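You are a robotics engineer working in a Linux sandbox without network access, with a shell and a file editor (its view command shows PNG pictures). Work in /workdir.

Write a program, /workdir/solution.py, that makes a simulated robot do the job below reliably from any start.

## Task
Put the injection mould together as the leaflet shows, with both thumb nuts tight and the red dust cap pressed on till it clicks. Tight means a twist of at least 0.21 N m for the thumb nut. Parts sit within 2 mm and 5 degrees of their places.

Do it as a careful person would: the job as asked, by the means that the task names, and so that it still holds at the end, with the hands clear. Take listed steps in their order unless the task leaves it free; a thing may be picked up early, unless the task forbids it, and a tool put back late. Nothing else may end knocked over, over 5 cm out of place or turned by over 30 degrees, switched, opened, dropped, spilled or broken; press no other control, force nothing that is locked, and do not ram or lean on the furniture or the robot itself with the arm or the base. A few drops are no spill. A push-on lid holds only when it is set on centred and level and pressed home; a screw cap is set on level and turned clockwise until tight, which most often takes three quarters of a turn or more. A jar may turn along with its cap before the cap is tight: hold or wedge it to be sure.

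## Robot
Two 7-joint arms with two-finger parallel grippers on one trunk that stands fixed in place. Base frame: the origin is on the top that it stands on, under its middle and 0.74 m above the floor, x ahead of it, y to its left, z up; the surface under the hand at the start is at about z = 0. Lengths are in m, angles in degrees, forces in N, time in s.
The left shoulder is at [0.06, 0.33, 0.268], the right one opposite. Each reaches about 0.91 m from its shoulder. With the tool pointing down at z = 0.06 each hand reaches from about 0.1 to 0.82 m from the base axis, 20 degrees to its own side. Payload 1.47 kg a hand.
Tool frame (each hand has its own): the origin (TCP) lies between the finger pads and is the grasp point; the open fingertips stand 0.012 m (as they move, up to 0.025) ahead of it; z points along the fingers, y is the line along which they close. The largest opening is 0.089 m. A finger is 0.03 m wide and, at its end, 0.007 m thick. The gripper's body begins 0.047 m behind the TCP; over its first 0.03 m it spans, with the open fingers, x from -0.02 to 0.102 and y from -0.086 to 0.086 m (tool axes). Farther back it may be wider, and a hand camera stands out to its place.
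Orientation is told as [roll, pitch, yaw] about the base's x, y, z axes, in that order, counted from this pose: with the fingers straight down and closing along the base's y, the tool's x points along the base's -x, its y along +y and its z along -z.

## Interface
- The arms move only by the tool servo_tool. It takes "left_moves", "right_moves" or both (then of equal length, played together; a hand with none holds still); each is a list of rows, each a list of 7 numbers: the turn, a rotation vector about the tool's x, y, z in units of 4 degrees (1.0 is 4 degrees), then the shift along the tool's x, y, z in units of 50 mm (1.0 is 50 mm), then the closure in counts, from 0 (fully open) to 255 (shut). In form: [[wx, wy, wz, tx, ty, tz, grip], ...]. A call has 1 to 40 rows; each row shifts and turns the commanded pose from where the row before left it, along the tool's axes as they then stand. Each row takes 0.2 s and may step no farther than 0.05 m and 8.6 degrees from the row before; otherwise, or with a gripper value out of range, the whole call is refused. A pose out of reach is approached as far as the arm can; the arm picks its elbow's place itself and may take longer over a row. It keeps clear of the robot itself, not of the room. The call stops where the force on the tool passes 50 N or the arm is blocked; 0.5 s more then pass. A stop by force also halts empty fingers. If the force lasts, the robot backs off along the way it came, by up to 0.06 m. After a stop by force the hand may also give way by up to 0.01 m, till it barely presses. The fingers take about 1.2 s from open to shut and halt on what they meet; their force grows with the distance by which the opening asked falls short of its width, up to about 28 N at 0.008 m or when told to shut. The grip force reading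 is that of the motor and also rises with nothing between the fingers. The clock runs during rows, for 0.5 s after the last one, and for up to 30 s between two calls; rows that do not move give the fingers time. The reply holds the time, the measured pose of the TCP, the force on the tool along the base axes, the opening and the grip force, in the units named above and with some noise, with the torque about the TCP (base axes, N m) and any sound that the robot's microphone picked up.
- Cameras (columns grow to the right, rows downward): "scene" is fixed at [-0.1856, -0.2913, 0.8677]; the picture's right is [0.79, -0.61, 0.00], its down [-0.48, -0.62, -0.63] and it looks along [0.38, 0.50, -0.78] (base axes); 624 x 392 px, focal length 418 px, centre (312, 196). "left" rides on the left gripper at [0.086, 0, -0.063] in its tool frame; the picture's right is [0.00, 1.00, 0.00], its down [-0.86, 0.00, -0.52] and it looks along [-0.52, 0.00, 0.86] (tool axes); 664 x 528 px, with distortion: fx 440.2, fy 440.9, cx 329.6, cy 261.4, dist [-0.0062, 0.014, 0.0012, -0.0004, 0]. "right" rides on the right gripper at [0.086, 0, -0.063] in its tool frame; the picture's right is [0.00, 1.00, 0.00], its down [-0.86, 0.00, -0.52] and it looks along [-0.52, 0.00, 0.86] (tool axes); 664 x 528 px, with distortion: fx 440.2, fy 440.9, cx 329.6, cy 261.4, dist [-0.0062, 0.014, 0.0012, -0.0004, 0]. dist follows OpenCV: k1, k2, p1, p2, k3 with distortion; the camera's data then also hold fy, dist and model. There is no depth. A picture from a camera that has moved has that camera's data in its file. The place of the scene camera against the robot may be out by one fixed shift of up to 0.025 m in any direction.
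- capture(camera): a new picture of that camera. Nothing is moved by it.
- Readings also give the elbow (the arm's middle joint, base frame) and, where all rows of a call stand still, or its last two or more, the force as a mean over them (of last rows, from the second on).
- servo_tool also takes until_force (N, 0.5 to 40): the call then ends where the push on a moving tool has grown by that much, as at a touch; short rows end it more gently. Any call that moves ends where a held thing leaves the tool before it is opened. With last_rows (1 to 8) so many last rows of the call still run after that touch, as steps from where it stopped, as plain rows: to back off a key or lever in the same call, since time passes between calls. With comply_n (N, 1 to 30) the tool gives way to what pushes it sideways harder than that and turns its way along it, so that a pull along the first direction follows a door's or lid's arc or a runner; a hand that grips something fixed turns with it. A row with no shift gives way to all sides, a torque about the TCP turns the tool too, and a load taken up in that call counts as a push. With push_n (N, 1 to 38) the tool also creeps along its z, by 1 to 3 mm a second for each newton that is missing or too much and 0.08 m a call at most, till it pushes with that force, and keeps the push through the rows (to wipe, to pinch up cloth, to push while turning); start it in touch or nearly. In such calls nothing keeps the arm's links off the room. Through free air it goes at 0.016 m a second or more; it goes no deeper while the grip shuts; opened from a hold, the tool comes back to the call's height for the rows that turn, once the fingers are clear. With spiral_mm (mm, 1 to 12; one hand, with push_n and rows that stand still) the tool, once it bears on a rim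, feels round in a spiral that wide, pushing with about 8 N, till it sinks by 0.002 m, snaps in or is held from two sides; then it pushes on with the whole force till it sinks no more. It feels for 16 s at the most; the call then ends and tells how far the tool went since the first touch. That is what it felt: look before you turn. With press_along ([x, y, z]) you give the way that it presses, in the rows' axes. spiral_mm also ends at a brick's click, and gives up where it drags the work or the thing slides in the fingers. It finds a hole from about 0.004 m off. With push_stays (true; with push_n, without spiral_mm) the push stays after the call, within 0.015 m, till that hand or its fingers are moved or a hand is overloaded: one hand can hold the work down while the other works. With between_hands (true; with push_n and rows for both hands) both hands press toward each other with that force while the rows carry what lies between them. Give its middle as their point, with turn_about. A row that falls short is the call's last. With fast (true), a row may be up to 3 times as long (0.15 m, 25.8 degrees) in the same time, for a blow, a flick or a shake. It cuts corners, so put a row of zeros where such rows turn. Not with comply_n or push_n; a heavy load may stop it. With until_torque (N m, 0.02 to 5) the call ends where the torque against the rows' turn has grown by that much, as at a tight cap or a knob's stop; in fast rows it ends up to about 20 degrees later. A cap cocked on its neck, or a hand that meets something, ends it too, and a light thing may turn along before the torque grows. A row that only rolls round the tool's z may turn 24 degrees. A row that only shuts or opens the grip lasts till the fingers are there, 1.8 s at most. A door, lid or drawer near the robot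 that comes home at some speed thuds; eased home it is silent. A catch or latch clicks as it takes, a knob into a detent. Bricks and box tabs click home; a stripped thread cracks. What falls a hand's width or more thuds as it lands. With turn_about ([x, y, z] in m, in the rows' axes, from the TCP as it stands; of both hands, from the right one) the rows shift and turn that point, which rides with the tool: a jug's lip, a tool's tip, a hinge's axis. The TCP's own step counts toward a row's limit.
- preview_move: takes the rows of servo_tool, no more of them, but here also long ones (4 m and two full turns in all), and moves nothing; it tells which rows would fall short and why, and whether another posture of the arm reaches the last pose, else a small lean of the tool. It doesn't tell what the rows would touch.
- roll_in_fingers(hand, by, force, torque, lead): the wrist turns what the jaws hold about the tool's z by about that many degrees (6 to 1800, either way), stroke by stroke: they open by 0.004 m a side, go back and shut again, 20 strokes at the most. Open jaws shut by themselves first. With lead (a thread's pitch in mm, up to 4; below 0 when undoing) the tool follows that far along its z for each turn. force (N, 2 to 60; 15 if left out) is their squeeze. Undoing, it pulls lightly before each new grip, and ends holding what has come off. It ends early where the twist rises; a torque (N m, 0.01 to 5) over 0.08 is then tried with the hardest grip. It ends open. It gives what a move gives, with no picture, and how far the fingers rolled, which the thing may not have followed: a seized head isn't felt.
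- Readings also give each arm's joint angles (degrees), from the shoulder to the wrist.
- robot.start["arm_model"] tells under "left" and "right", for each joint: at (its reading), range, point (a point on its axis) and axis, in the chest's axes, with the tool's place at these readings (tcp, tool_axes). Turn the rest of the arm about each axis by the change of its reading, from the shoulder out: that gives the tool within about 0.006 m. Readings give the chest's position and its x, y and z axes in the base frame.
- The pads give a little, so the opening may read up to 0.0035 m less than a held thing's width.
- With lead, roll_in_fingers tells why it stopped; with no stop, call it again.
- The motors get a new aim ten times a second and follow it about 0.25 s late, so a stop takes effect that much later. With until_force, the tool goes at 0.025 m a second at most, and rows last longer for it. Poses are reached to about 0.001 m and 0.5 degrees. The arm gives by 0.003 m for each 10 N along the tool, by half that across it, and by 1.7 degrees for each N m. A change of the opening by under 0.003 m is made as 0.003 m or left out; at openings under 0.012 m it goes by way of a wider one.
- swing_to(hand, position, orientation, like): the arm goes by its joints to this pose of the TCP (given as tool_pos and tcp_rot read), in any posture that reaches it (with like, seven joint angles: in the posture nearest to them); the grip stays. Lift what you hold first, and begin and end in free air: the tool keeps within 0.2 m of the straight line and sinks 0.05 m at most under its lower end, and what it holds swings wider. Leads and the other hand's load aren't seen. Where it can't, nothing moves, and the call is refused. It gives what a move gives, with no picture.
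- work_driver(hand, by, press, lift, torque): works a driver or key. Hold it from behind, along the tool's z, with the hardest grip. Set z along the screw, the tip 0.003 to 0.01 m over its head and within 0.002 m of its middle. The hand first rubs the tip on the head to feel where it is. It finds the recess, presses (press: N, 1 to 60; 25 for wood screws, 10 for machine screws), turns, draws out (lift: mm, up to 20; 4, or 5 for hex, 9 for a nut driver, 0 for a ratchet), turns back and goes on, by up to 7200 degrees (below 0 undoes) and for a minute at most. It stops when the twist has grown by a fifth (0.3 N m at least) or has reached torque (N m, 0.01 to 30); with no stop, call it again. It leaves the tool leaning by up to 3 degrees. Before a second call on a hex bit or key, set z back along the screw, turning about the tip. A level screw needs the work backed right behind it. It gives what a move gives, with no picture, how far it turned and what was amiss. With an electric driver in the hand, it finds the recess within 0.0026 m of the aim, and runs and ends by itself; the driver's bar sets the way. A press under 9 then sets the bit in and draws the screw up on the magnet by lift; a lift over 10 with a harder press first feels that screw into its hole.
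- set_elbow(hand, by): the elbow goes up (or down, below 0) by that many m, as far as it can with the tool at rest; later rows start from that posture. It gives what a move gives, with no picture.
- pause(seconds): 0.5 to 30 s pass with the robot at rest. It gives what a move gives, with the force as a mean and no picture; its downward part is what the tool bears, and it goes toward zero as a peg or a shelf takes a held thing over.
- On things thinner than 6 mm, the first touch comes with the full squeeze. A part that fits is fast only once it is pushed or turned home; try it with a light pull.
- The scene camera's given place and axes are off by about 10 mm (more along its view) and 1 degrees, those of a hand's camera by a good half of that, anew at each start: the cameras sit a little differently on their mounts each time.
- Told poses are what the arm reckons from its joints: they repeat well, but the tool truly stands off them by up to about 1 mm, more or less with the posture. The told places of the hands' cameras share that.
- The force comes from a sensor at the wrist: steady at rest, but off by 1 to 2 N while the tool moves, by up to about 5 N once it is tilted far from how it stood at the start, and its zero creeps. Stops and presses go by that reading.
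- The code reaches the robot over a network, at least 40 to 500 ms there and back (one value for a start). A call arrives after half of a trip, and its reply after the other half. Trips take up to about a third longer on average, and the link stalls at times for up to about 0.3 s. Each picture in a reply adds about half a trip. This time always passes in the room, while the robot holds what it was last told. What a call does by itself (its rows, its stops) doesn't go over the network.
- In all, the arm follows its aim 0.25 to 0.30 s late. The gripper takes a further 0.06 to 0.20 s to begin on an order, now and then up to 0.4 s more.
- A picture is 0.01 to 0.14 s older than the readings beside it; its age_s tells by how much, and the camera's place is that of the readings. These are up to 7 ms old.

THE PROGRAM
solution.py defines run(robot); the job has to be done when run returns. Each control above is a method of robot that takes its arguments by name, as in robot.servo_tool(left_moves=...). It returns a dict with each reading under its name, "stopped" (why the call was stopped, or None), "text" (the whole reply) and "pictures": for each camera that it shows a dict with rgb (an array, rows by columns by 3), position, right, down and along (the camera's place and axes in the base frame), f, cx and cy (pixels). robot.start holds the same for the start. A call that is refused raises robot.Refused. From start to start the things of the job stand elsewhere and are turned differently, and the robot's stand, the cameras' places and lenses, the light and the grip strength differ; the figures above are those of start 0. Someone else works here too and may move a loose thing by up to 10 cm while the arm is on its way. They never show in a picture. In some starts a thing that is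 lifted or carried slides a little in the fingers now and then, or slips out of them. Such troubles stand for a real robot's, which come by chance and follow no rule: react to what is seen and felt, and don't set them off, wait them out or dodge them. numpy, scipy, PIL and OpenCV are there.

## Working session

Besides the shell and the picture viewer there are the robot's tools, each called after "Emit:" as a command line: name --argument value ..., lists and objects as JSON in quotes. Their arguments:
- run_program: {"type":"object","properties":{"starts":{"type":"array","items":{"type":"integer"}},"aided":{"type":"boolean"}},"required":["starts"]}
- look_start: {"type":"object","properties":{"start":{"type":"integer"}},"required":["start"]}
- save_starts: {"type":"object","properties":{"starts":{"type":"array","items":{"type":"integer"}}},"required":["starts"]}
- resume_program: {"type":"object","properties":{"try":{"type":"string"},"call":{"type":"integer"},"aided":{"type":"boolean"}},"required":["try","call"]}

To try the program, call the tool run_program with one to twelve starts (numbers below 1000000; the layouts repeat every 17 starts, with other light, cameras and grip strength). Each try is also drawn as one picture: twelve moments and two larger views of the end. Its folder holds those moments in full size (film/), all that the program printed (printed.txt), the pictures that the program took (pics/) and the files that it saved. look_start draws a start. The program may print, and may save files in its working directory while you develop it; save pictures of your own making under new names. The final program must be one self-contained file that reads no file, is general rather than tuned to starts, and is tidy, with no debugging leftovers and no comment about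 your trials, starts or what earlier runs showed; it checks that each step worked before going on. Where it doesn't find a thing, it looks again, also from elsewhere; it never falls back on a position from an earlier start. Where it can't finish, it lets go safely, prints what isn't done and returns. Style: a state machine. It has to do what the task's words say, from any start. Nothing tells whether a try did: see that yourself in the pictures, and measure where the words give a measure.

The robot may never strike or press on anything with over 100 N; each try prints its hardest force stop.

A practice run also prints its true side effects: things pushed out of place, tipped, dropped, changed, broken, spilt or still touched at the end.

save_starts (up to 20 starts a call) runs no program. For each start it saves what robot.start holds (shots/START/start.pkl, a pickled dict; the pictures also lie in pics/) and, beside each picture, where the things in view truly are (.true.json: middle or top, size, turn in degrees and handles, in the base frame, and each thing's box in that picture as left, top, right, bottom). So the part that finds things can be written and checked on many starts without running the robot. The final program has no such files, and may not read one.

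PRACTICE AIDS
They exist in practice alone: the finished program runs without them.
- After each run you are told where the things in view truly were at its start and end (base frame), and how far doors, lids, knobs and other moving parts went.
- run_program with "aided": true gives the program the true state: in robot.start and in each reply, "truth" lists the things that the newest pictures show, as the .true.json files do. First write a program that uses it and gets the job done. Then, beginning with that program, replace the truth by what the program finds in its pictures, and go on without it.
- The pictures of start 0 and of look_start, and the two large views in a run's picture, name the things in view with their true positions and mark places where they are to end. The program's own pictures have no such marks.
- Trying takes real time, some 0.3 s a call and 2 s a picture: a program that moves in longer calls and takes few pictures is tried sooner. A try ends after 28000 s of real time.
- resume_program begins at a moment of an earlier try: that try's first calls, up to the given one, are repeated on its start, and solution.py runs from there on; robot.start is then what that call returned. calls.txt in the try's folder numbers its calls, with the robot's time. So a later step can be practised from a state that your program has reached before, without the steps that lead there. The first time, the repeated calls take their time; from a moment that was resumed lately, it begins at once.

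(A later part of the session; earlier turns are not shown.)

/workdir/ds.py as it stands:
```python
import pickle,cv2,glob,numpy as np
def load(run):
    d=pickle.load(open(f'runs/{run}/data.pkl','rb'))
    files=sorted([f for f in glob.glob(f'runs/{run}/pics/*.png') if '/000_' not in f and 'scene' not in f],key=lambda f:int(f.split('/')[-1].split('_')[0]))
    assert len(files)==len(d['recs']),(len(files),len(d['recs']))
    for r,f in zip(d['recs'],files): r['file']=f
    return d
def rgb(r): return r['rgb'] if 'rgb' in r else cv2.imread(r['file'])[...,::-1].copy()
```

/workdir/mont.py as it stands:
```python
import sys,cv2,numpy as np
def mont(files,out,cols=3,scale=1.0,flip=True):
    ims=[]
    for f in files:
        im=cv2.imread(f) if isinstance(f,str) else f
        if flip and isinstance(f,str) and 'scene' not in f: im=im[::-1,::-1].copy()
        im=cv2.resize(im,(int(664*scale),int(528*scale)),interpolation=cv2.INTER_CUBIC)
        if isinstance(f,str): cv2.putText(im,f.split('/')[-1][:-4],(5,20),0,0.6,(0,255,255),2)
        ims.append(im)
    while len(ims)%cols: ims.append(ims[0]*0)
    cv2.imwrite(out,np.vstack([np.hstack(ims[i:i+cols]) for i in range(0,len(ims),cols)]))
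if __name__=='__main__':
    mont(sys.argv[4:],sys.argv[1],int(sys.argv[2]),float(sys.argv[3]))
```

```bash
cd /workdir && cat src/f_search.py
```

```text
# --------------------------------------------------------------------------
# Finding and measuring things in pictures
# --------------------------------------------------------------------------
CELL = 2.5 * MM
GROUND = square(0.85, CELL)[300:640] + (0.0, 0.05, 0.0)
NO_SHIFT = np.zeros((1, 3))
LEVEL, HEIGHT, FLAT, FREE = (0, 1), (2,), (0, 1, 5), (0, 1, 2, 3, 4, 5)


def support(kind, pose, view, others=(), shifts=NO_SHIFT):
    """For each shift of a pose: how well a picture bears its outline out, and the share of it in sight."""
    points, tangents = kind.outline(pose, view.camera.p, others)
    if not len(points):
        return np.zeros((2, len(shifts)))
    unhidden = len(points) / len(kind.outline(pose, view.camera.p)[0]) if others else 1.0
    normals = view.normals(pose.outward(points), tangents @ pose.R.T)[1]
    points = pose.outward(points) + shifts[:, None]
    pixels = view.project(points)
    seen = view.sees(points, pixels)
    agreement = (view.at(view.field, pixels) * (normals @ (1, -1j)) ** 2).real
    return np.array([(agreement * seen).sum(1) / np.maximum(seen.sum(1), 1), seen.mean(1) * unhidden])


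def evidence(kind, pose, views, others=()):
    """How well some views together bear a pose out: near 0 for chance, near 1 for a perfect match."""
    agreement, seen = np.array([support(kind, pose, view, others)[:, 0] for view in views]).reshape(-1, 2).T
    return (agreement * seen).sum() / (seen.sum() + 0.05)


def fit(kind, pose, views, freedoms, others=(), reaches=(4, 2)):
    """Shift and turn a pose along some of the base's six freedoms till its outline lies on the edges."""
    def match(view, reach):
        points, tangents = kind.outline(pose, view.camera.p, others)
        pixels, normals = view.normals(pose.outward(points), tangents @ pose.R.T)
        seen = view.sees(pose.outward(points), pixels)
        if not seen.any():
            return []
        return [(view, points[seen], normals[seen], *view.edges_near(pixels[seen], normals[seen], reach))]

    def moved(x):
        six = np.zeros(6)
        six[list(freedoms)] = x
        axes = Rotation.from_rotvec(six[3:] * 0.01).as_matrix() @ pose.R
        return Pose(pose.p + six[:3] * MM + (pose.R - axes) @ kind.middle, axes)

    def misses(x):
        placed = moved(x)
        return np.concatenate([0.1 * x] + [
            clearness * ((view.project(placed.outward(points)) - edges) * normals).sum(1)
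            for view, points, normals, edges, clearness in matches])

    for reach in reaches:
        matches = [found for view in views for found in match(view, reach)]
        pose = moved(least_squares(misses, np.zeros(len(freedoms)), loss="cauchy", f_scale=reach / 6, ftol=1e-4).x)
    return pose


def best_shift(kind, pose, views, shifts, others=()):
    shifts = shifts.reshape(-1, 3)
    total = sum(support(kind, pose, view, others, shifts).prod(0) for view in views)
    return pose.shifted(shifts[np.argmax(total)])


def clear_views(kind, pose, views, others, share):
    """The four nearest views that have a given share of a thing in sight."""
    views = sorted(views, key=lambda view: np.linalg.norm(view.camera.p - pose.p))
    return [view for view in views if support(kind, pose, view, others)[1, 0] > share][:4]


def settle(kind, pose, views, others=(), reach=6 * MM):
    """The best fitting pose at the same height near a guess, and the evidence for it."""
    views = clear_views(kind, pose, views, others, 0.35)
    if not views:
        return pose, 0.0
    pose = best_shift(kind, pose, views, square(reach, max(0.7 * MM, reach / 16)), others)
    if kind.is_round and abs(pose.R[2, 2]) > 0.9:
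        pose = fit(kind, pose, views, LEVEL, others, (3, 2))
    else:
        pose = fit(kind, pose, views, FLAT, others, (8, 6, 4, 2))
    return pose, evidence(kind, pose, views, others)


def gauge_height(kind, pose, view, others, below, above):
    """The best fitting pose straight below or above a guess, and the evidence for it."""
    pose = best_shift(kind, pose, [view], np.arange(-below, above, 0.25 * MM)[:, None] * UP, others)
    pose = fit(kind, fit(kind, pose, [view], HEIGHT, others), [view], LEVEL, others)
    return pose, evidence(kind, pose, [view], others)


def likely_poses(kind, tilt, views, ground):
    """Poses, best first, at which a thing resting at some tilt would cover a patch of its colour."""
    is_lying = abs(np.cos(tilt)) < 0.9
    rest = kind.resting(spin(1, tilt), np.zeros(3))
    level = rest.outward(kind.middle)[2] if is_lying else kind.height
    shown, seen = colour_votes(views, kind.colour, ground + UP * level)
    headings = np.radians(range(0, 360, 12) if is_lying else [0] if kind.is_round else range(0, 180, 4))
    stencil = square(np.linalg.norm(kind.points, axis=1).max() + 0.012, CELL) + UP * (level - 2 * MM)
    scores = []
    for heading in headings:
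        gap = gap_to(kind.solids(Pose(R=spin(2, heading)) @ rest), stencil[..., None, :], 0.0)
        inside, around = gap <= 0, (gap > 2 * MM) & (gap < 10 * MM)
        scores.append(cv2.filter2D(shown / (seen + 0.3), -1, inside / inside.sum() - 0.6 * around / around.sum()))
    score, turn = np.max(scores, 0), np.argmax(scores, 0)
    peaks = np.argwhere((score == ndimage.maximum_filter(score, 9)) & (score > 0.15))
    return [Pose(ground[i, j], spin(2, headings[turn[i, j]])) @ rest
            for i, j in sorted(peaks, key=lambda peak: -score[tuple(peak)])]


def sight_base(guess, view):
    """The base as one picture of an uncalibrated camera shows it, and the evidence for it."""
    found = [best_shift(BASE, guess.raised(height), [view], square(0.036, 2 * MM)) for height in (-0.01, 0, 0.01)]
    found = [fit(BASE, pose, [view], FREE, reaches=(10, 8, 4, 2, 2)) for pose in found]
    return max(((pose, support(BASE, pose, view).prod()) for pose in found), key=lambda pair: pair[1])


def calibrate(views, found):
    """The camera mount and the pose of the base that explain where each view alone shows the base,
    and the mean miss in pixels."""
    spots = BASE.points[::8]
    shown = [view.project(pose.outward(spots)) for view, pose in zip(views, found)]
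    seen = [view.sees(pose.outward(spots), pixels) for view, pose, pixels in zip(views, found, shown)]

    def unpack(x):
        return (CAMERA_MOUNT.nudged(x[:6] * np.repeat([0.006, 0.008], 3)),
                Pose(lifted(found[0].p[:2] + 0.05 * x[6:8], 0), spin(2, found[0].heading + 0.1 * x[8])))

    def misses(x):
        mount, pose = unpack(x)
        return np.concatenate([x] + [0.3 * (view.project(pose.outward(spots), view.tool @ mount) - pixels)[ok].ravel()
                                     for view, pixels, ok in zip(views, shown, seen)])

    solution = least_squares(misses, np.zeros(9), loss="soft_l1")
    return *unpack(solution.x), np.abs(solution.fun[9:]).mean() / 0.3
```

```bash
cd /workdir && cat src/g_bench.py; cat vd.py; cat t23.py
```

```text
# --------------------------------------------------------------------------
# What is known about the bench
# --------------------------------------------------------------------------
ROBOT_FEET = [Solid(Pose((x, y, height / 2)), (0, 0, height / 2), radius) for x, y, radius, height in (
    (0.06, 0.33, 0.064, 0.012), (0.06, 0.33, 0.047, 0.2), (0.06, -0.33, 0.064, 0.012),
    (0.06, -0.33, 0.047, 0.2), (0.0, 0.0, 0.053, 0.1))]
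WORK_REACH = 0.56
UPRIGHT_BONUS = 0.08


def least_evidence(kind):
    """Bright steel mirrors the bench, so a pillar's outline is fainter than the others."""
    return 0.42 if kind is PILLAR else 0.52 if kind.is_round else 0.62


class Bench:
    def __init__(self):
        self.base = None
        self.loose, self.fitted = [], []
        self.backdrop = Backdrop(GROUND[0, ::4, 1], foot=0.44, wall=0.6)

    def solids(self, without=None):
        """Everything that stands on the bench, but for one thing."""
        solids = ROBOT_FEET + [solid for thing in self.loose + self.fitted if thing is not without
                               for solid in thing.solids]
        if self.base is not None:
            solids += BASE.solids(self.base)
            for side in (-1, 1):
                stud, tab, nipple = (self.base @ Pose(np.array(place) * MM) for place in (
                    (0, side * 83, 48), (0, side * 110, 5), (46, side * 64, 15)))
                solids += [Solid(stud, (0, 0, 0.018), 0.004), Solid(tab, (0.012, 0.011, 0.005)),
                           Solid(nipple, (0.011, 0.006, 0.006))]
        return solids

    def slabs(self):
        return [thing for thing in [Thing(BASE, self.base)] + self.loose + self.fitted if not thing.kind.is_round]

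    def level_at(self, point, without=None):
        """The height of the flat top on which a thing would rest at a point."""
        return max([0.0] + [slab.pose.p[2] + slab.kind.height for slab in self.slabs()
                            if slab is not without and without.kind.is_round
                            and slab.solids[0].distance(lifted(point, slab.middle[2])) < 0])

    def find_base(self, views):
        for guess in likely_poses(BASE, 0.0, views, GROUND)[:6]:
            for view in clear_views(BASE, guess, views, (), 0.7):
                pose, score = sight_base(guess, view)
                if score > 0.5:
                    return Pose(lifted(pose.p, 0), spin(2, wrap(pose.heading, np.pi)))
        return None

    def map_backdrop(self, views):
        """Find where the bare bench ends toward the back."""
        bare = colour_votes(views, "bench", GROUND)[0] > 0
        bare = ndimage.binary_opening(bare, np.ones((3, 3)))
        bare |= gap_to(self.solids(), GROUND[..., None, :], 0.0) < 0.012
        patches = ndimage.label(bare)[0]
        bare = patches == np.bincount(patches[bare]).argmax()
        wide = ndimage.maximum_filter(ndimage.minimum_filter(~bare, 37), 37)
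        foot = np.where(wide & (GROUND[..., 0] > 0.4), GROUND[..., 0], GROUND[-1, 0, 0]).min(0)
        self.backdrop = Backdrop(GROUND[0, ::4, 1], ndimage.minimum_filter1d(foot, 5)[::4], foot.max())

    def sightings(self, kind, tilt, level, views, ground, without=None):
        """Pairs of evidence and thing for a kind that rests at some tilt and height."""
        others = self.solids(without)
        sunk = PIN_SUNK if kind is PIN and level and not tilt else 0.0
        found = []
        for guess in likely_poses(kind, tilt, views, ground + UP * (level - sunk)):
            thing = Thing(kind, guess)
            if (abs(self.level_at(thing.middle, thing) - level) < MM and gap_to(others, thing.middle[None], 0.0) > 0.003
                    and abs(thing.middle[1] - self.base.p[1]) < WORK_REACH
                    and (not kind.is_round or self.backdrop.distance(thing.middle) > 0.008)):
                ends = [guess, guess @ Pose(2 * kind.middle, spin(0, np.pi))] if np.isclose(tilt, np.pi / 2) else [guess]
                thing.pose, score = max((settle(kind, end, views, others) for end in ends), key=lambda pair: pair[1])
                found.append((score - (UPRIGHT_BONUS if tilt else 0.0), thing))
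                if len(found) == (50 if kind.is_round else 6):
                    break
        return found

    def missing(self, kind):
        return kind.count - sum(thing.kind is kind for thing in self.loose + self.fitted)

    def accept(self, found):
        """Add the best borne out of some sightings for as long as things of their kind are missing."""
        for score, thing in sorted(found, key=lambda pair: -pair[0]):
            if (self.missing(thing.kind) and score > least_evidence(thing.kind)
                    and gap_to(self.solids(), thing.middle[None], 0.0) > 0.003):
                self.loose.append(thing)

    def find_standing(self, kinds, views):
        """Look for missing things where they normally stand: on the bench, and the pins in their block."""
        for kind in kinds:
            if self.missing(kind):
                level = PIN_BLOCK.height if kind is PIN else 0.0
                self.accept(self.sightings(kind, 0.0, level, views, GROUND))

    def find_fallen(self, kind, views):
        """Look for a missing part in every way that it can rest, on the bench and on what has a flat top."""
        grounds = [(0.0, GROUND)] + [(slab.pose.p[2] + slab.kind.height, square(0.12, CELL) + lifted(slab.pose.p, 0))
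                                     for slab in self.slabs() if kind.is_round]
        self.accept([found for level, ground in grounds for tilt in kind.tilts
                     for found in self.sightings(kind, tilt, level, views, ground)])

    def refresh(self, thing, view):
        """Measure a thing again from close by, in whichever way it rests; False if it is not there."""
        kind, level = thing.kind, self.level_at(thing.middle, thing)
        pose, score = settle(kind, thing.pose, [view], self.solids(thing), 8 * MM)
        found = [(score - (UPRIGHT_BONUS if pose.tilt > 0.2 else 0.0), Thing(kind, pose))]
        if kind.is_round:
            ground = square(0.04, CELL) + lifted(thing.middle, 0)
            found += [pair for tilt in kind.tilts for pair in self.sightings(kind, tilt, level, [view], ground, thing)]
        score, best = max(found, key=lambda pair: pair[0])
        if score > least_evidence(kind):
            thing.pose = best.pose
        return score > least_evidence(kind)

    def forget_gone(self, views):
        """Forget the loose things that are plainly no longer where they were; True if there were any."""
        gone = []
        for thing in self.loose:
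            others = self.solids(thing)
            near = [view for view in clear_views(thing.kind, thing.pose, views, others, 0.7)
                    if np.linalg.norm(view.camera.p - thing.middle) < 0.45]
            if near and settle(thing.kind, thing.pose, near, others, 3 * MM)[1] < 0.6 * least_evidence(thing.kind):
                gone.append(thing)
        self.loose = [thing for thing in self.loose if thing not in gone]
        return bool(gone)

    def free_spots(self, near):
        """Roomy spots on the bench within easy reach, the nearest to a point first."""
        spots = (square(0.4, 0.025) + lifted(self.base.p, 0)).reshape(-1, 3)
        spots = spots[(spots[:, 0] > 0.17) & (spots[:, 0] < 0.45)]
        room = gap_to(self.solids() + [self.backdrop], spots[:, None], 0.0)
        cost = np.linalg.norm(spots - lifted(near, 0), axis=1) + 6 * np.maximum(0.09 - room, 0)
        return spots[[index for index in cost.argsort() if room[index] > 0.045]]
from core import *
from ds import load,rgb
import os,pickle,time,sys
np.set_printoptions(suppress=True,precision=2,linewidth=190)
RUNS=['007_start1','007_start2','009_start4','009_start5']+[f'009_start{i}' for i in range(7,17)]
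KINDS={k.name:k for k in(*SLABS,*ROUND_PARTS)}
class FakeArm:
    def __init__(s,h): s.hand=h;s.mount=CAMERA_MOUNT
class Run:
    def __init__(s,name,cal=True):
        s.name=name;d=load(name);s.recs=d['recs'];s.base=d['base'];s.arms={h:FakeArm(h) for h in('left','right')}
        for h,a in s.arms.items():
            f=f'tmp/cal_{name}_{h}.pkl'
            if cal and os.path.exists(f): s.arms[h].__dict__.update(pickle.load(open(f,'rb')))
    def view(s,i):
        r=s.recs[i];a=s.arms[r['hand']];a.pose=Pose(r['p'],r['R']);a.opening=r['opening']
        v=View(a,dict(r,rgb=rgb(r)));v.rec=r;v.i=i;return v
    def idx(s,tag,hand=None): return [i for i,r in enumerate(s.recs) if r['tag'].startswith(tag) and hand in(None,r['hand'])]
    def views(s,tag,hand=None): return [s.view(i) for i in s.idx(tag,hand)]
def tpose(t): return Pose(lifted(t['centre'],t['foot_top_z'][0]),spin(2,np.radians(t['yaw']+90)))
def target(v):
    name=v.rec['tag'].split(' ',1)[1];ts=[t for t in v.rec['truth'] if t['name']==name]
    if not ts: return name,None,None
    t=min(ts,key=lambda t:np.hypot(*(np.array(t['centre'])-v.tool.p)[:2]))
    return name,t,tpose(t)
def draw(v,items,crop=None,sc=2,others=()):
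    im=cv2.resize(v.rgb[...,::-1],None,fx=sc,fy=sc,interpolation=cv2.INTER_CUBIC);allp=[]
    for sh,pose in items:
        P,T=sh.outline(pose,v.camera.p,others);P=pose.outward(P);px=v.project(P);ok=v.sees(P,px);allp.append(px)
        for p,o in zip(px,ok): cv2.circle(im,tuple(int(c) for c in np.clip((p+.5)*sc-.5,-1e4,1e4)*8),6,(0,255,0) if o else (0,0,255),-1,cv2.LINE_AA,3)
    if crop:
        c=(allp[0].mean(0)+.5)*sc;im=cv2.getRectSubPix(im,(crop,crop),(float(int(c[0]))+.5,float(int(c[1]))+.5))
    return im[::-1,::-1].copy()
def tile(ims,cols,out='tmp/m.png'):
    ims=list(ims)
    while len(ims)%cols: ims.append(ims[0]*0)
    cv2.imwrite(out,np.vstack([np.hstack(ims[i:i+cols]) for i in range(0,len(ims),cols)]))
def par(f,items):
    import multiprocessing as mp
    cv2.setNumThreads(1)
    with mp.get_context('fork').Pool(2) as p: return p.map(f,items,1)
from vd import *
def one(n):
    R=Run(n,False);V=R.views('survey');t0=time.time();B=Bench();out=n[4:]
    for h,a in R.arms.items(): a.bench_tone=np.median([v.usual_tone() for v in V if v.arm is a],0)
    g=B.find_base(V);out+=f' base {(g.p-R.base)[:2]*1e3} {np.degrees(g.heading):.1f}';B.base=g
    V+=R.views('calib')
    for h,a in R.arms.items():
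        S=[(v,*sight_base(g,v)) for v in V if v.arm is a and support(BASE,g,v)[1,0]>.6 and np.linalg.norm(v.camera.p-g.p)<.45];S=[s for s in S if s[2]>.5]
        a.mount,a.base,e=calibrate([s[0] for s in S],[s[1] for s in S]);out+=f' {h[0]}{len(S)} e{e:.2f} {(a.base.p-R.base)[:2]*1e3}';B.base=a.base
    for v in V: v.mount_camera()
    t1=time.time();B.find_standing(SLABS,V);B.map_backdrop(V);B.find_standing(ROUND_PARTS,V)
    for a in R.arms.values(): pickle.dump(dict(mount=a.mount,base=a.base,bench_tone=a.bench_tone),open(f'tmp/cal_{n}_{a.hand}.pkl','wb'))
    T=[t for v in V for t in v.rec['truth']]
    for th in B.loose:
        e=min(np.linalg.norm(np.array(t['centre'])-th.middle) for t in T if t['name']==th.kind.name)
        if e>.002: out+=f' OFF {th.kind.name} {th.middle*1e3} {e*1e3:.1f}'
    out+=f' missing {[k.name for k in KINDS.values() if B.missing(k)]} {t1-t0:.0f}s {time.time()-t1:.0f}s'
    pickle.dump(dict(base=B.base,loose=[(t.kind.name,t.pose) for t in B.loose],backdrop=B.backdrop),open(f'tmp/bench_{n}.pkl','wb'))
    im=(np.clip(colour_votes(V,'bench',GROUND)[0],0,3)*60).astype(np.uint8);im=np.dstack([im]*3)
    ij=lambda p:(int((p[1]-GROUND[0,0,1])/CELL),int((p[0]-GROUND[0,0,0])/CELL))
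    for y,x in zip(B.backdrop.ys,B.backdrop.foot): cv2.circle(im,ij((x,y)),1,(0,0,255),-1)
    for th in B.loose: cv2.circle(im,ij(th.middle),3,(0,255,0),-1)
    for lf in [t for t in T if 'leaflet' in t['name']]:
        Rr=spin(2,np.radians(lf['yaw']+90));f=np.array([*lf['centre'][:2],0])-Rr[:,0]*.0965
        for s in(-1,1): cv2.circle(im,ij(f+s*.21*Rr[:,1]),4,(255,128,0),1)
    return out,im[::-1,::-1]
r=par(one,RUNS)
print('\n'.join(x[0] for x in r));tile([x[1] for x in r],3)
```

```bash
cd /workdir && cat asm1.py; cat dev.py; cat ds.py; cat show.py
```

```text
from dev import *
# name, width, tip height above foot, seats (x,y,entry z of the foot, seat z)
STEPS=[('core insert',25,20,[(0,27,30,12),(0,-27,30,12)]),('core pin',8,34,[(0,27,44,12),(0,-27,44,12)]),
('guide pillar',12,27,[(16,56,30,12),(-16,56,30,12),(16,-56,30,12),(-16,-56,30,12)]),('cavity plate',58,3,[(0,0,68,30)]),
('thumb nut',28,5,[(0,83,68,58),(0,-83,68,58)]),('sprue bush',22,24,[(0,0,50,30.5)]),('locating ring',38,2,[(0,0,71,50)]),('dust cap',28,2,[(0,0,71,60.5)])]
def run(robot):
    sys.stdout=open('log.txt','w',buffering=1);d=Dev(robot);d.survey()
    try: work(d)
    finally: d.save()
def inhand(d,a,name):
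    ts=[t for t in d.robot.truth if t['name']==name]
    if not ts: return 'unseen'
    t=min(ts,key=lambda t:np.linalg.norm(t['centre']-a.pose.p))
    return f"{a.pose.inward(t['centre'])*1e3} tilt {t['tilt']} open {a.opening*1e3:.1f}"
def work(d):
    for h in('left','right'):
        for hd,z in((0,0.15),(90,0.15),(180,0.15),(270,0.15),(45,0.22),(225,0.22)):
            if d.goto(h,Pose(d.base+UP*z,tool_axes(np.radians(hd)))): d.snap(h,'calib')
        d.park(h)
    for name,w,tip,seats in STEPS:
        parts=[k for k in d.known if k['name']==name]
        if len(parts)!=len(seats): print('!! COUNT',name,[p['centre'] for p in parts])
        for i,(k,seat) in enumerate(zip(parts,seats)):
          for attempt in range(5):
            if one(d,name,w,tip,k,seat): break
          else: print('!! GAVE UP',name)
    for hd in (0,90,180,270): 
        if d.goto(d.h,Pose(d.base+UP*0.17,tool_axes(np.radians(hd)))): d.snap(d.h,'final')
    d.park(d.h)
def moved(d,k):
    ts=[t for t in d.robot.truth if t['name']==k['name'] and not any(o is not k and o['name']==k['name'] and np.linalg.norm(np.array(o['centre'])-t['centre'])<0.004 for o in d.known)]
    if not ts: print('!! NOT IN VIEW',k['name']);return None
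    t=min(ts,key=lambda t:np.linalg.norm(np.array(t['centre'])-k['centre']))
    sh=(np.array(t['centre'])-k['centre'])*1e3
    if np.linalg.norm(sh)>1.5:
        print('!! MOVED',k['name'],sh,t['yaw']-k['yaw'],t['tilt'],t['foot_top_z']);k.update(t);return True
    return False
def search(d,h,k):
    for hd in(90,270,0,180):
        if d.goto(h,Pose([max(0.28,min(0.36,k['centre'][0])),k['centre'][1],0.28],tool_axes(np.radians(hd)))):
            d.snap(h,'search '+k['name'])
            if moved(d,k) is not None: return
def one(d,name,w,tip,k,seat):
            if k['tilt']>20: print('!! LYING',k);return True
            foot=np.array([*k['centre'][:2],k['foot_top_z'][0]]);up=tip*MM+tip_reach(w*MM)
            best=[]
            for h in('left','right'):
                for hd,lean in[(hd,l) for hd in(range(0,360,15) if name!='cavity plate' else (k['yaw'],k['yaw']+180)) for l in(0,12,-12,20,-20,26,31)]:
                    if (h,hd,lean) in k.setdefault('bad',[]): continue
                    L=np.radians(lean);R=tool_axes(np.radians(hd),L);off=np.sign(lean)*0.006
                    tcp=foot+UP*(tip*MM+(0.015-abs(off))*abs(np.sin(L)))-R@[off,0,tip_reach(w*MM)]
                    ps=[Pose(lifted(tcp,z),R) for z in(0.15,0.09,tcp[2])]
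                    g=min(gap_to(d.walls,p.outward(LINK_BALLS[-1][:,:3]),LINK_BALLS[-1][:,3]) for p in ps)
                    if g<0.012: continue
                    qs,c=best_postures(h,ps,PARKED[OTHER[h]])
                    others=[Solid(Pose(o['centre'],spin(2,np.radians(o['yaw']))),np.array(o['size'])/2) for o in d.known if o is not k and 'leaflet' not in o['name']]+[Solid(Pose(d.base),[.036,.1,.03])]
                    B=gripper_balls(w*MM+0.014);g=gap_to(others,ps[-1].outward(B[:,:3]),B[:,3])
                    if qs is not None and np.isfinite(c): best.append((c+abs(lean)/25+0.3*np.linalg.norm(foot-SHOULDER[h])+200*max(0,0.006-g),h,(hd,lean),qs,ps,g))
            if not best: print('!! UNREACH',k);return True
            c,h,hd,qs,ps,g=min(best,key=lambda b:b[0]);a=d.arms[h];o=OTHER[h];d.h=h
            print('==',d.robot.n,name,h,hd,'%.2f'%c,foot*1e3,'gap %.0f'%(g*1e3))
            d.park(o)
            if not d.go(h,qs[0]) or not a.can_follow(ps[-1],ps[0]): print('!! NOGO',d.robot.last['text'][:200]);k['bad'].append((h,*hd));return False
            a.grip(w*MM+0.014);d.snap(h,'hover '+name)
            m=moved(d,k)
            if m is None: search(d,h,k);return False
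            if m: return False
            a.move(ps[0].raised(-0.06));d.snap(h,'close '+name)
            if moved(d,k): a.move(ps[0]);return False
            a.move(ps[-1],until_force=8)
            if a.stopped: print('!! down',a.stopped,(a.pose.p-ps[-1].p)*1e3)
            a.grip(0);d.snap(h,'gripped '+name);print(' gripped',inhand(d,a,name));held=ps[-1].inverse()@Pose(foot,spin(2,np.radians(hd[0])));FT=lambda:((a.pose@held).p-d.base)*1e3-np.array(seat)[[0,1,3]]
            a.move(ps[0])
            if a.stopped: print('!! lift',a.stopped)
            d.snap(h,'lifted '+name);print(' lifted ',inhand(d,a,name))
            def lost():
                if a.opening>w*MM-0.004: return False
                print('!! LOST',a.text[-300:].split('chest axes')[-1]);a.grip(0.06);k0=list(k['centre'])
                if moved(d,k) is None: search(d,h,k)
                return True
            if lost(): return False
            tgt=d.base+np.array(seat[:3])*MM
            best=[]
            for hd2 in((90,270) if hd[1]==0 or name=='cavity plate' else (0,180,30,150,210,330)):
                ps=[Pose([*tgt[:2],z],spin(2,np.radians(hd2)))@held.inverse() for z in(0.12,tgt[2]+0.012,seat[3]*MM-0.008)]
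                qs,c=d.reach(h,ps)
                if qs is not None: best.append((c+0.01*len(best),qs,ps))
            if not best: print('!! NO PLACE');a.move(a.aim.raised(tcp[2]-0.15),until_force=5);a.grip(0.06);a.move(a.aim.raised(0.1));return True
            c,qs,ps=min(best,key=lambda b:b[0]);d.go(h,qs[0])
            if a.stopped: print('!! carry',a.stopped)
            d.snap(h,'over '+name);print(' over   ',inhand(d,a,name))
            if lost(): return False
            a.move(ps[1])
            if a.stopped: print('!! near',a.stopped)
            d.snap(h,'near '+name);f0=a.force;print(' near   ',inhand(d,a,name))
            if lost(): return False
            t=min([t for t in d.robot.truth if t['name']==name],key=lambda t:np.linalg.norm(t['centre']-a.pose.p));fix=lifted(tgt-t['centre'],0)*0.7;print(' fix',fix*1e3)
            a.move(ps[1].shifted(fix-UP*0.006),ps[2].shifted(fix),until_force=8,step=0.005);print(' touch',(a.stopped or '')[:70],'foot',FT(),a.force-f0)
            far=FT()[2]>6
            a.move(a.aim,rest=8,push_n=30 if name=='dust cap' else 10,**(dict(spiral_mm=3,press_along=(-a.aim.R[2]).tolist()) if far or hd[1] else {}));print(' push',a.stopped,'foot',FT(),a.force-f0,a.text.split('chest axes')[1].split('\n')[1:],[(n,v) for n,v in d.robot.last.items() if 'sound' in n or 'heard' in n]);a.aim=Pose(a.pose.p,a.aim.R)
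            d.snap(h,'pushed '+name);print(' pushed ',inhand(d,a,name))
            a.grip(w*MM+0.012);a.move(ps[1].raised(0.02));d.snap(h,'placed '+name);a.move(ps[0])
            t=min([t for t in d.robot.truth if t['name']==name],key=lambda t:np.linalg.norm(t['centre']-tgt));k.update(t)
            e=np.r_[(t['centre']-tgt)[:2]*1e3,t['foot_top_z'][0]*1e3-seat[3]]
            print(' placed',e,t['tilt'],'!! OFF' if np.abs(e).max()>1.6 or t['tilt']>3 else '')
            return True
import sys,time,pickle; sys.path.insert(0,'/workdir')
from core import *
np.set_printoptions(suppress=True,precision=1,linewidth=170)
class Spy:
    def __init__(s,robot): s.r=robot;s.start=robot.start;s.Refused=robot.Refused;s.truth=robot.start.get('truth');s.n=0
    def __getattr__(s,n):
        def f(**kw):
            s.n+=1
            r=getattr(s.r,n)(**kw)
            if n=='capture': s.truth=r.get('truth')
            s.last=r
            return r
        return f
class Dev:
    def __init__(s,robot):
        s.robot=Spy(robot);s.arms={h:Arm(s.robot,h) for h in('left','right')}
        s.walls=[Solid(Pose([0.75,0,0]),[0.3,2,0.25]),Solid(Pose([1.6,0,0]),[1,3,3])];s.recs=[];s.known=[]
    def go(s,h,q):
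        a=s.arms[h]
        path=plan_swing(h,a.q,q,s.arms[OTHER[h]].q,s.walls,np.zeros((0,4)))
        if path is None: print('NOPATH',h,np.degrees(a.q),np.degrees(q));return False
        for w in path:
            q0=a.q
            try: a.swing(w)
            except s.robot.Refused as e: print('REFUSED',h,np.degrees(q0),np.degrees(w),e);return False
            if a.stopped: print('!! swing',h,np.degrees(w),np.degrees(a.q-w),a.stopped);return False
        return True
    def snap(s,h,tag,**extra):
        a=s.arms[h];a.note(s.robot.pause(seconds=0.5));o=s.arms[OTHER[h]];o.note(s.robot.last)
        pic=s.robot.capture(camera=h)['pictures'][h]
        s.recs.append(dict({k:v for k,v in pic.items() if k!='rgb'},call=s.robot.n,counts=a.counts,hand=h,p=a.pose.p,R=a.pose.R,q=a.q,opening=a.opening,tag=tag,truth=s.robot.truth,op=o.pose.p,oR=o.pose.R,**extra))
        for t in s.robot.truth or []:
            if tag=='survey' and not any(k['name']==t['name'] and np.hypot(*(np.array(k['centre'][:2])-t['centre'][:2]))<0.003 for k in s.known): s.known.append(t)
    def reach(s,h,poses): return best_postures(h,poses,s.arms[OTHER[h]].q)
    def goto(s,h,*poses):
        qs,c=s.reach(h,poses)
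        if qs is None: print('unreachable',h,poses[0].p);return False
        return s.go(h,qs[0])
    def park(s,h):
        if np.abs(s.arms[h].q-PARKED[h]).max()>0.3: s.go(h,PARKED[h])
    def survey(s):
        for h in('left','right'): s.park(h)
        for h,sg in(('left',1),('right',-1)):
            for hd,ys in((90,(0.6,0.36,0.12)),(-90,(-0.05,0.2,0.45))):
                for y in ys:
                    if s.goto(h,Pose([0.33,sg*y,0.28],tool_axes(np.radians(sg*hd)))): s.snap(h,'survey')
            s.park(h)
        pb=[k for k in s.known if k['name']=='pillar block'][0]['centre'];s.base=np.array([pb[0]+0.02,pb[1]-0.285,0])
        s.walls=[Solid(Pose([s.base[0]+1.45,0,0]),[1,3,3]),Solid(Pose([s.base[0]+1.34,s.base[1]-1.65,0]),[1,1,3])]
        for lf in [k for k in s.known if 'leaflet' in k['name']]:
            R=spin(2,np.radians(lf['yaw']+90));foot=np.array([*lf['centre'][:2],0])-R[:,0]*0.0965
            R=R@spin(1,np.radians(30));s.walls.append(Solid(Pose(foot+R@[0.1,0,0.15],R),[0.1,0.21,0.16]))
    def save(s): pickle.dump(dict(recs=s.recs,known=s.known,base=s.base),open('data.pkl','wb'))
import pickle,cv2,glob,numpy as np
def load(run):
    d=pickle.load(open(f'runs/{run}/data.pkl','rb'))
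    files=sorted([f for f in glob.glob(f'runs/{run}/pics/*.png') if '/000_' not in f and 'scene' not in f],key=lambda f:int(f.split('/')[-1].split('_')[0]))
    assert len(files)==len(d['recs']),(len(files),len(d['recs']))
    for r,f in zip(d['recs'],files): r['file']=f
    return d
def rgb(r): return r['rgb'] if 'rgb' in r else cv2.imread(r['file'])[...,::-1].copy()
import sys,pickle,cv2,numpy as np
from mont import mont
from ds import *
d=load(sys.argv[1])
if len(sys.argv)==2: print(' '.join(f"{i}:{r['hand'][0]}{r['tag'].replace(' ','_')}" for i,r in enumerate(d['recs'])));sys.exit()
ims=[]
for i in [int(a) for a in sys.argv[4:]]:
    r=d['recs'][i];im=rgb(r)[::-1,::-1,::-1].copy();cv2.putText(im,f"{i} {r['tag']}",(5,20),0,0.6,(0,255,255),2);ims.append(im)
mont(ims,'tmp/m.png',int(sys.argv[2]),float(sys.argv[3]))
```

View /workdir/start0/pics/000_scene.png

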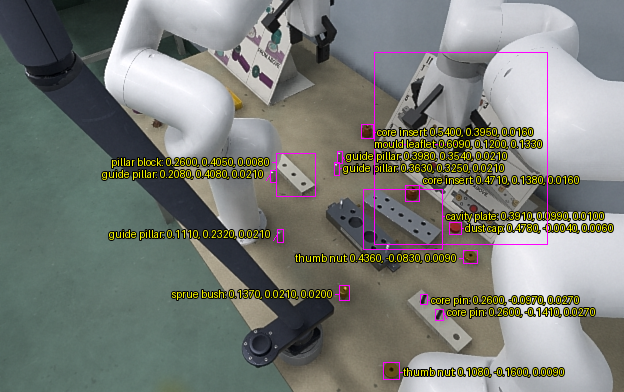

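```bash
cd /workdir && ls runs; ls runs/009_start9 runs/009_start9/film; cat runs/009_start9/printed.txt | head -50; df -h /workdir
```

```text
002_start0
003_start0
004_start6
005_start16
006_start6
007_start0
007_start1
007_start2
007_start3
008_start3
008_start5
008_start6
009_start10
009_start11
009_start12
009_start13
009_start14
009_start15
009_start16
009_start4
009_start5
009_start7
009_start8
009_start9
runs/009_start9:
calls.txt
data.pkl
film
film.png
log.txt
pics
printed.txt
solution.py

runs/009_start9/film:
00_0s.png
01_24s.png
02_64s.png
03_90s.png
04_137s.png
05_174s.png
06_245s.png
07_322s.png
08_464s.png
09_572s.png
10_751s.png
11_832s.png
Filesystem      Size  Used Avail Use% Mounted on
/dev/vda        252G  3.0G   79G   4% /
```

```bash
cd /workdir && cat runs/009_start9/log.txt | cut -c1-260 | head -170; python3 show.py 009_start9
```

```text
== 93 core insert left (195, 0) 0.23 [429. 213.   0.] gap 82
 gripped [ 0.3  0.1 28.8] tilt 0 open 25.2
 lifted  [ 0.1 -0.1 29.1] tilt 0 open 25.2
 over    [ 0.2 -0.  28.7] tilt 0 open 25.2
 near    [ 0.2 -0.2 28.8] tilt 0 open 25.2
 fix [0. 0. 0.]
 touch stopped in row 9 (left hand): the force on the tool changed by as much foot [ 0.3 -0.4 -0.2] [ 0.  -0.1  0.2]
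 push None foot [ 0.4 -0.9 -0.3] [-1.7  4.  10.9] [] []
 pushed  [ 0.8 -0.3 28.6] tilt 0 open 25.2
 placed [ 0. -0.  0.] 0 
== 125 core insert left (90, 0) 0.23 [373.  27.   0.] gap 12
 gripped [ 0.   0.1 28.4] tilt 0 open 25.2
 lifted  [-0.1 -0.6 28.6] tilt 0 open 25.2
 over    [-0.6 -0.2 28.6] tilt 0 open 25.2
 near    [-0.6  0.  28.4] tilt 0 open 25.2
 fix [0.  0.7 0. ]
 touch stopped in row 9 (left hand): the force on the tool changed by as much foot [ 0.   0.7 -0.3] [ 0.1 -0.3 -0.3]
 push None foot [ 0.2 -0.3 -0.6] [-1.9  3.4 10.2] [] []
 pushed  [ 0.2 -0.2 28.3] tilt 0 open 25.2
 placed [ 0. -0.  0.] 0 
== 155 core pin right (345, 26) 1.24 [ 211. -351.    5.] gap 21
 gripped [12.8 -0.7 39.9] tilt 1 open 8.0
 lifted  [12.8 -1.  39.7] tilt 1 open 8.0
 over    [12.4 -0.6 39.7] tilt 1 open 8.0
 near    [12.8 -0.5 39.1] tilt 1 open 8.0
 fix [0. 0. 0.]
 touch stopped in row 12 (right hand): the force on the tool changed by as mu foot [ 0.1  0.  -0. ] [ 0.3  0.3 -0.1]
 push None foot [ 2.4 -0.1 -1.7] [-1.9  4.6  4.9] [] []
 pushed  [11.  -0.1 38.2] tilt 2 open 7.6
 placed [ 0. -0.  0.] 0 
== 190 core pin right (330, 26) 1.23 [ 193. -391.    5.] gap 23
 gripped [12.5  0.6 39.6] tilt 0 open 8.0
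 lifted  [12.5 -0.1 39.6] tilt 0 open 8.0
 over    [12.  -0.1 39.6] tilt 1 open 8.0
 near    [12.4 -0.9 39.4] tilt 1 open 8.0
 fix [0.7 0.  0. ]
 touch stopped in row 12 (right hand): the force on the tool changed by as mu foot [ 1.2 -0.1 -0. ] [0.2 0.  0.9]
 push None foot [ 2.7  0.1 -1.8] [-2.9  5.1  4.9] [] []
 pushed  [10.5 -0.1 38.4] tilt 3 open 7.6
 placed [ 0. -0.  0.] 0 
== 220 guide pillar right (15, 0) 0.22 [197. -14.   0.] gap 28
 gripped [-0.4 -0.3 31.2] tilt 0 open 11.6
 lifted  [ 0.1 -0.8 31. ] tilt 0 open 11.6
 over    [ 0.4 -0.5 31.8] tilt 0 open 11.6
 near    [ 0.7  0.  32. ] tilt 0 open 11.6
 fix [ 0.  -0.7  0. ]
 touch stopped in row 9 (right hand): the force on the tool changed by as muc foot [0.4 0.  0.5] [0.2 0.  0.8]
 push None foot [0.5 0.3 0.2] [-2.7 -3.4 10.8] [] []
 pushed  [-0.4 -0.5 31.1] tilt 1 open 11.6
 placed [-0. -0.  0.] 0 
== 250 guide pillar left (45, 0) 0.22 [320.  40.   0.] gap 28
 gripped [ 0.5 -0.4 30.9] tilt 1 open 12.0
 lifted  [ 0.7  0.1 31. ] tilt 1 open 12.0
 over    [ 0.3  0.3 30.6] tilt 0 open 12.0
 near    [ 0.2 -0.4 31.1] tilt 1 open 12.0
 fix [0. 0. 0.]
 touch stopped in row 9 (left hand): the force on the tool changed by as much foot [-0.2 -0.3 -0. ] [ 0.2 -0.4  0.9]
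 push None foot [ 0.1 -0.8 -0.1] [-1.4  2.   8.7] [] []
 pushed  [ 0.8 -0.  30.7] tilt 1 open 12.0
 placed [ 0. -0.  0.] 0 
== 284 guide pillar left (90, 0) 0.23 [460.  77.   0.] gap 145
 gripped [ 0.   0.1 31.4] tilt 1 open 12.0
 lifted  [-0.3 -0.  30.8] tilt 1 open 12.0
 over    [ 0.7  0.2 31.9] tilt 1 open 12.0
 near    [ 0.4 -0.1 31.3] tilt 0 open 12.0
 fix [0. 0. 0.]
 touch stopped in row 9 (left hand): the force on the tool changed by as much foot [ 0.4 -0.6  0.4] [-0.4 -0.2  1.2]
 push None foot [ 0.5 -0.9  0.3] [-1.8  3.6 10.3] [] []
 pushed  [ 0.9 -0.5 31.2] tilt 1 open 12.0
 placed [-0. -0.  0.] 0 
== 314 guide pillar right (60, 0) 0.23 [ 437. -146.    0.] gap 81
 gripped [ 0.2  0.1 30.7] tilt 0 open 12.0
 lifted  [ 0.6 -0.4 31.2] tilt 0 open 12.0
 over    [ 0.6 -0.2 30.7] tilt 0 open 12.0
 near    [ 0.5  0.6 30.9] tilt 0 open 12.0
 fix [-0.7  0.   0. ]
 touch stopped in row 9 (right hand): the force on the tool changed by as muc foot [-0.1 -0.4 -0.3] [ 0.  -0.1  0.9]
 push None foot [ 0.2 -0.  -0.8] [-2.2 -2.6 11.2] [] []
 pushed  [ 0.  -0.2 30.1] tilt 1 open 12.0
 placed [ 0. -0.  0.] 0 
== 349 cavity plate left (289.0, 0) 0.30 [ 158. -151.    0.] gap 34
 gripped [ 0.1 -0.1 14.3] tilt 0 open 58.0
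 lifted  [ 0.5 -0.2 14.5] tilt 0 open 58.0
 over    [-0.  -0.7 14. ] tilt 0 open 58.0
 near    [ 0.2  0.2 14.4] tilt 0 open 58.0
 fix [0. 0. 0.]
 touch stopped in row 13 (left hand): the force on the tool changed by as muc foot [ 0.2 -0.   0.3] [0.  0.1 0.6]
 push None foot [ 0.4 -0.9  0. ] [-0.5  0.8  9.7] [] []
 pushed  [-0.1 -0.3 14.2] tilt 0 open 58.0
 placed [ 0. -0.  0.] 0 
== 384 thumb nut right (195, 0) 0.24 [ 397. -431.    0.] gap 14
 gripped [-0.1 -0.1 21. ] tilt 0 open 27.2
 lifted  [ 0.8  0.6 20.7] tilt 0 open 27.2
!! swing right [ 52.1 -15.2  -0.  146.5  -0.   48.7 -37.9] [-52.5  -1.    1.1   0.9   0.1  -0.1 139.8] stopped (right hand): the held thing left the tool; the commanded pose is now the measured one
!! carry stopped (right hand): the held thing left the tool; the commanded pose is now the measured one
 over    [ 51.2 121.6 136.7] tilt 90 open 0.0
!! LOST : [[1.0, 0.0, 0.0], [0.0, 1.0, 0.0], [0.0, 0.0, 1.0]]
!! MOVED thumb nut [-112.   78.    4.] -22.0 90 [-0.005, 0.031]
!! LYING {'name': 'thumb nut', 'centre': [0.285, -0.353, 0.013], 'size': [0.028, 0.028, 0.018], 'yaw': 27.0, 'tilt': 90, 'foot_top_z': [-0.005, 0.031], 'bad': []}
== 408 thumb nut right (75, 0) 0.24 [ 388. -496.    0.] gap 102
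 gripped [-0.5  0.8 20.7] tilt 0 open 27.6
 lifted  [-0.4  0.3 20.3] tilt 0 open 27.6
 over    [-0.3 -0.  21. ] tilt 0 open 27.6
 near    [-0.5 -0.2 20.9] tilt 0 open 27.6
 fix [0.  0.7 0. ]
 touch stopped in row 7 (right hand): the force on the tool changed by as muc foot [-0.1  0.3 -0.9] [0.1 0.2 0.5]
 push None foot [ 0.   0.4 -2. ] [-3.9 -1.8  9.2] [] []
 pushed  [-0.4  0.  18.8] tilt 0 open 27.6
 placed [ 0. -0.  0.] 0 
== 438 sprue bush right (15, 0) 0.23 [ 372. -237.    0.] gap 35
 gripped [ 0.5 -0.1 29.5] tilt 0 open 21.6
 lifted  [ 0.4 -0.5 29.5] tilt 0 open 21.6
 over    [ 0.2 -0.3 30.1] tilt 0 open 21.6
 near    [ 0.3  0.5 30.2] tilt 0 open 21.6
 fix [0. 0. 0.]
 touch stopped in row 9 (right hand): the force on the tool changed by as muc foot [ 0.3 -0.2  0. ] [-0.3 -0.1  0.2]
 push None foot [ 1.2  0.6 -0.6] [-3.5 -0.7 10.1] [] []
 pushed  [ 0.4 -0.1 28.9] tilt 0 open 21.6
 placed [ 1.  -0.   0.5] 0 
== 468 locating ring right (105, 0) 0.25 [ 554. -367.    0.] gap 160
 gripped [ 0.3  0.2 20.9] tilt 0 open 37.6
 lifted  [ 0.7  0.8 20.5] tilt 0 open 37.6
 over    [ 0.   0.2 21. ] tilt 0 open 37.6
 near    [-0.3  0.4 21.1] tilt 0 open 37.6
 fix [0. 0. 0.]
 touch stopped in row 10 (right hand): the force on the tool changed by as mu foot [-0.   0.3 -0.7] [0.7 0.  0. ]
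 push None foot [ 0.8  1.2 -1.6] [-2.9 -0.5 10.1] [] []
 pushed  [-0.2  0.2 19.5] tilt 0 open 37.6
 placed [1. 1. 0.] 0 
== 498 dust cap right (150, 0) 0.34 [ 322. -360.    0.] gap 9
!! MOVED dust cap [-99. -53.   0.] 30.0 0 [0.0, 0.013]
== 503 dust cap right (330, 31) 2.87 [ 223. -413.    0.] gap -0
 gripped [ 6.5 -0.4 26.4] tilt 0 open 27.6
 lifted  [ 5.7 -0.7 26. ] tilt 0 open 27.6
 over    [ 5.6 -0.8 26.1] tilt 1 open 27.6
 near    [ 5.6 -0.5 26. ] tilt 0 open 27.6
 fix [ 0.7 -0.7  0. ]
 touch stopped in row 7 (right hand): the force on the tool changed by as muc foot [ 0.7 -0.6  1.4] [-0.1  0.  -0.7]
 push None foot [ 0.3 -1.   1.2] [0.1 3.4 7.3] [] []
 pushed  [ 5.2 -0.3 26.8] tilt 1 open 27.6
 placed [-1.  -0.   0.5] 0 
0:lsurvey 1:lsurvey 2:lsurvey 3:lsurvey 4:lsurvey 5:lsurvey 6:rsurvey 7:rsurvey 8:rsurvey 9:rsurvey 10:rsurvey 11:rsurvey 12:lcalib 13:lcalib 14:lcalib 15:lcalib 16:lcalib 17:lcalib 18:rcalib 19:rcalib 20:rcalib 21:rcalib 22:rcalib 23:rcalib 24:lhover_core_insert 25:lclose_core_insert 26:lgripped_core_insert 27:llifted_core_insert 28:lover_core_insert 29:lnear_core_insert 30:lpushed_core_insert 31:lplaced_core_insert 32:lhover_core_insert 33:lclose_core_insert 34:lgripped_core_insert 35:llifted_core_insert 36:lover_core_insert 37:lnear_core_insert 38:lpushed_core_insert 39:lplaced_core_insert 40:rhover_core_pin 41:rclose_core_pin 42:rgripped_core_pin 43:rlifted_core_pin 44:rover_core_pin 45:rnear_core_pin 46:rpushed_core_pin 47:rplaced_core_pin 48:rhover_core_pin 49:rclose_core_pin 50:rgripped_core_pin 51:rlifted_core_pin 52:rover_core_pin 53:rnear_core_pin 54:rpushed_core_pin 55:rplaced_core_pin 56:rhover_guide_pillar 57:rclose_guide_pillar 58:rgripped_guide_pillar 59:rlifted_guide_pillar 60:rover_guide_pillar 61:rnear_guide_pillar 62:rpushed_guide_pillar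 63:rplaced_guide_pillar 64:lhover_guide_pillar 65:lclose_guide_pillar 66:lgripped_guide_pillar 67:llifted_guide_pillar 68:lover_guide_pillar 69:lnear_guide_pillar 70:lpushed_guide_pillar 71:lplaced_guide_pillar 72:lhover_guide_pillar 73:lclose_guide_pillar 74:lgripped_guide_pillar 75:llifted_guide_pillar 76:lover_guide_pillar 77:lnear_guide_pillar 78:lpushed_guide_pillar 79:lplaced_guide_pillar 80:rhover_guide_pillar 81:rclose_guide_pillar 82:rgripped_guide_pillar 83:rlifted_guide_pillar 84:rover_guide_pillar 85:rnear_guide_pillar 86:rpushed_guide_pillar 87:rplaced_guide_pillar 88:lhover_cavity_plate 89:lclose_cavity_plate 90:lgripped_cavity_plate 91:llifted_cavity_plate 92:lover_cavity_plate 93:lnear_cavity_plate 94:lpushed_cavity_plate 95:lplaced_cavity_plate 96:rhover_thumb_nut 97:rclose_thumb_nut 98:rgripped_thumb_nut 99:rlifted_thumb_nut 100:rover_thumb_nut 101:rhover_thumb_nut 102:rclose_thumb_nut 103:rgripped_thumb_nut 104:rlifted_thumb_nut 105:rover_thumb_nut 106:rnear_thumb_nut 107:rpushed_thumb_nut 108:rplaced_thumb_nut 109:rhover_sprue_bush 110:rclose_sprue_bush 111:rgripped_sprue_bush 112:rlifted_sprue_bush 113:rover_sprue_bush 114:rnear_sprue_bush 115:rpushed_sprue_bush 116:rplaced_sprue_bush 117:rhover_locating_ring 118:rclose_locating_ring 119:rgripped_locating_ring 120:rlifted_locating_ring 121:rover_locating_ring 122:rnear_locating_ring 123:rpushed_locating_ring 124:rplaced_locating_ring 125:rhover_dust_cap 126:rhover_dust_cap 127:rclose_dust_cap 128:rgripped_dust_cap 129:rlifted_dust_cap 130:rover_dust_cap 131:rnear_dust_cap 132:rpushed_dust_cap 133:rplaced_dust_cap 134:rfinal 135:rfinal 136:rfinal 137:rfinal
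```

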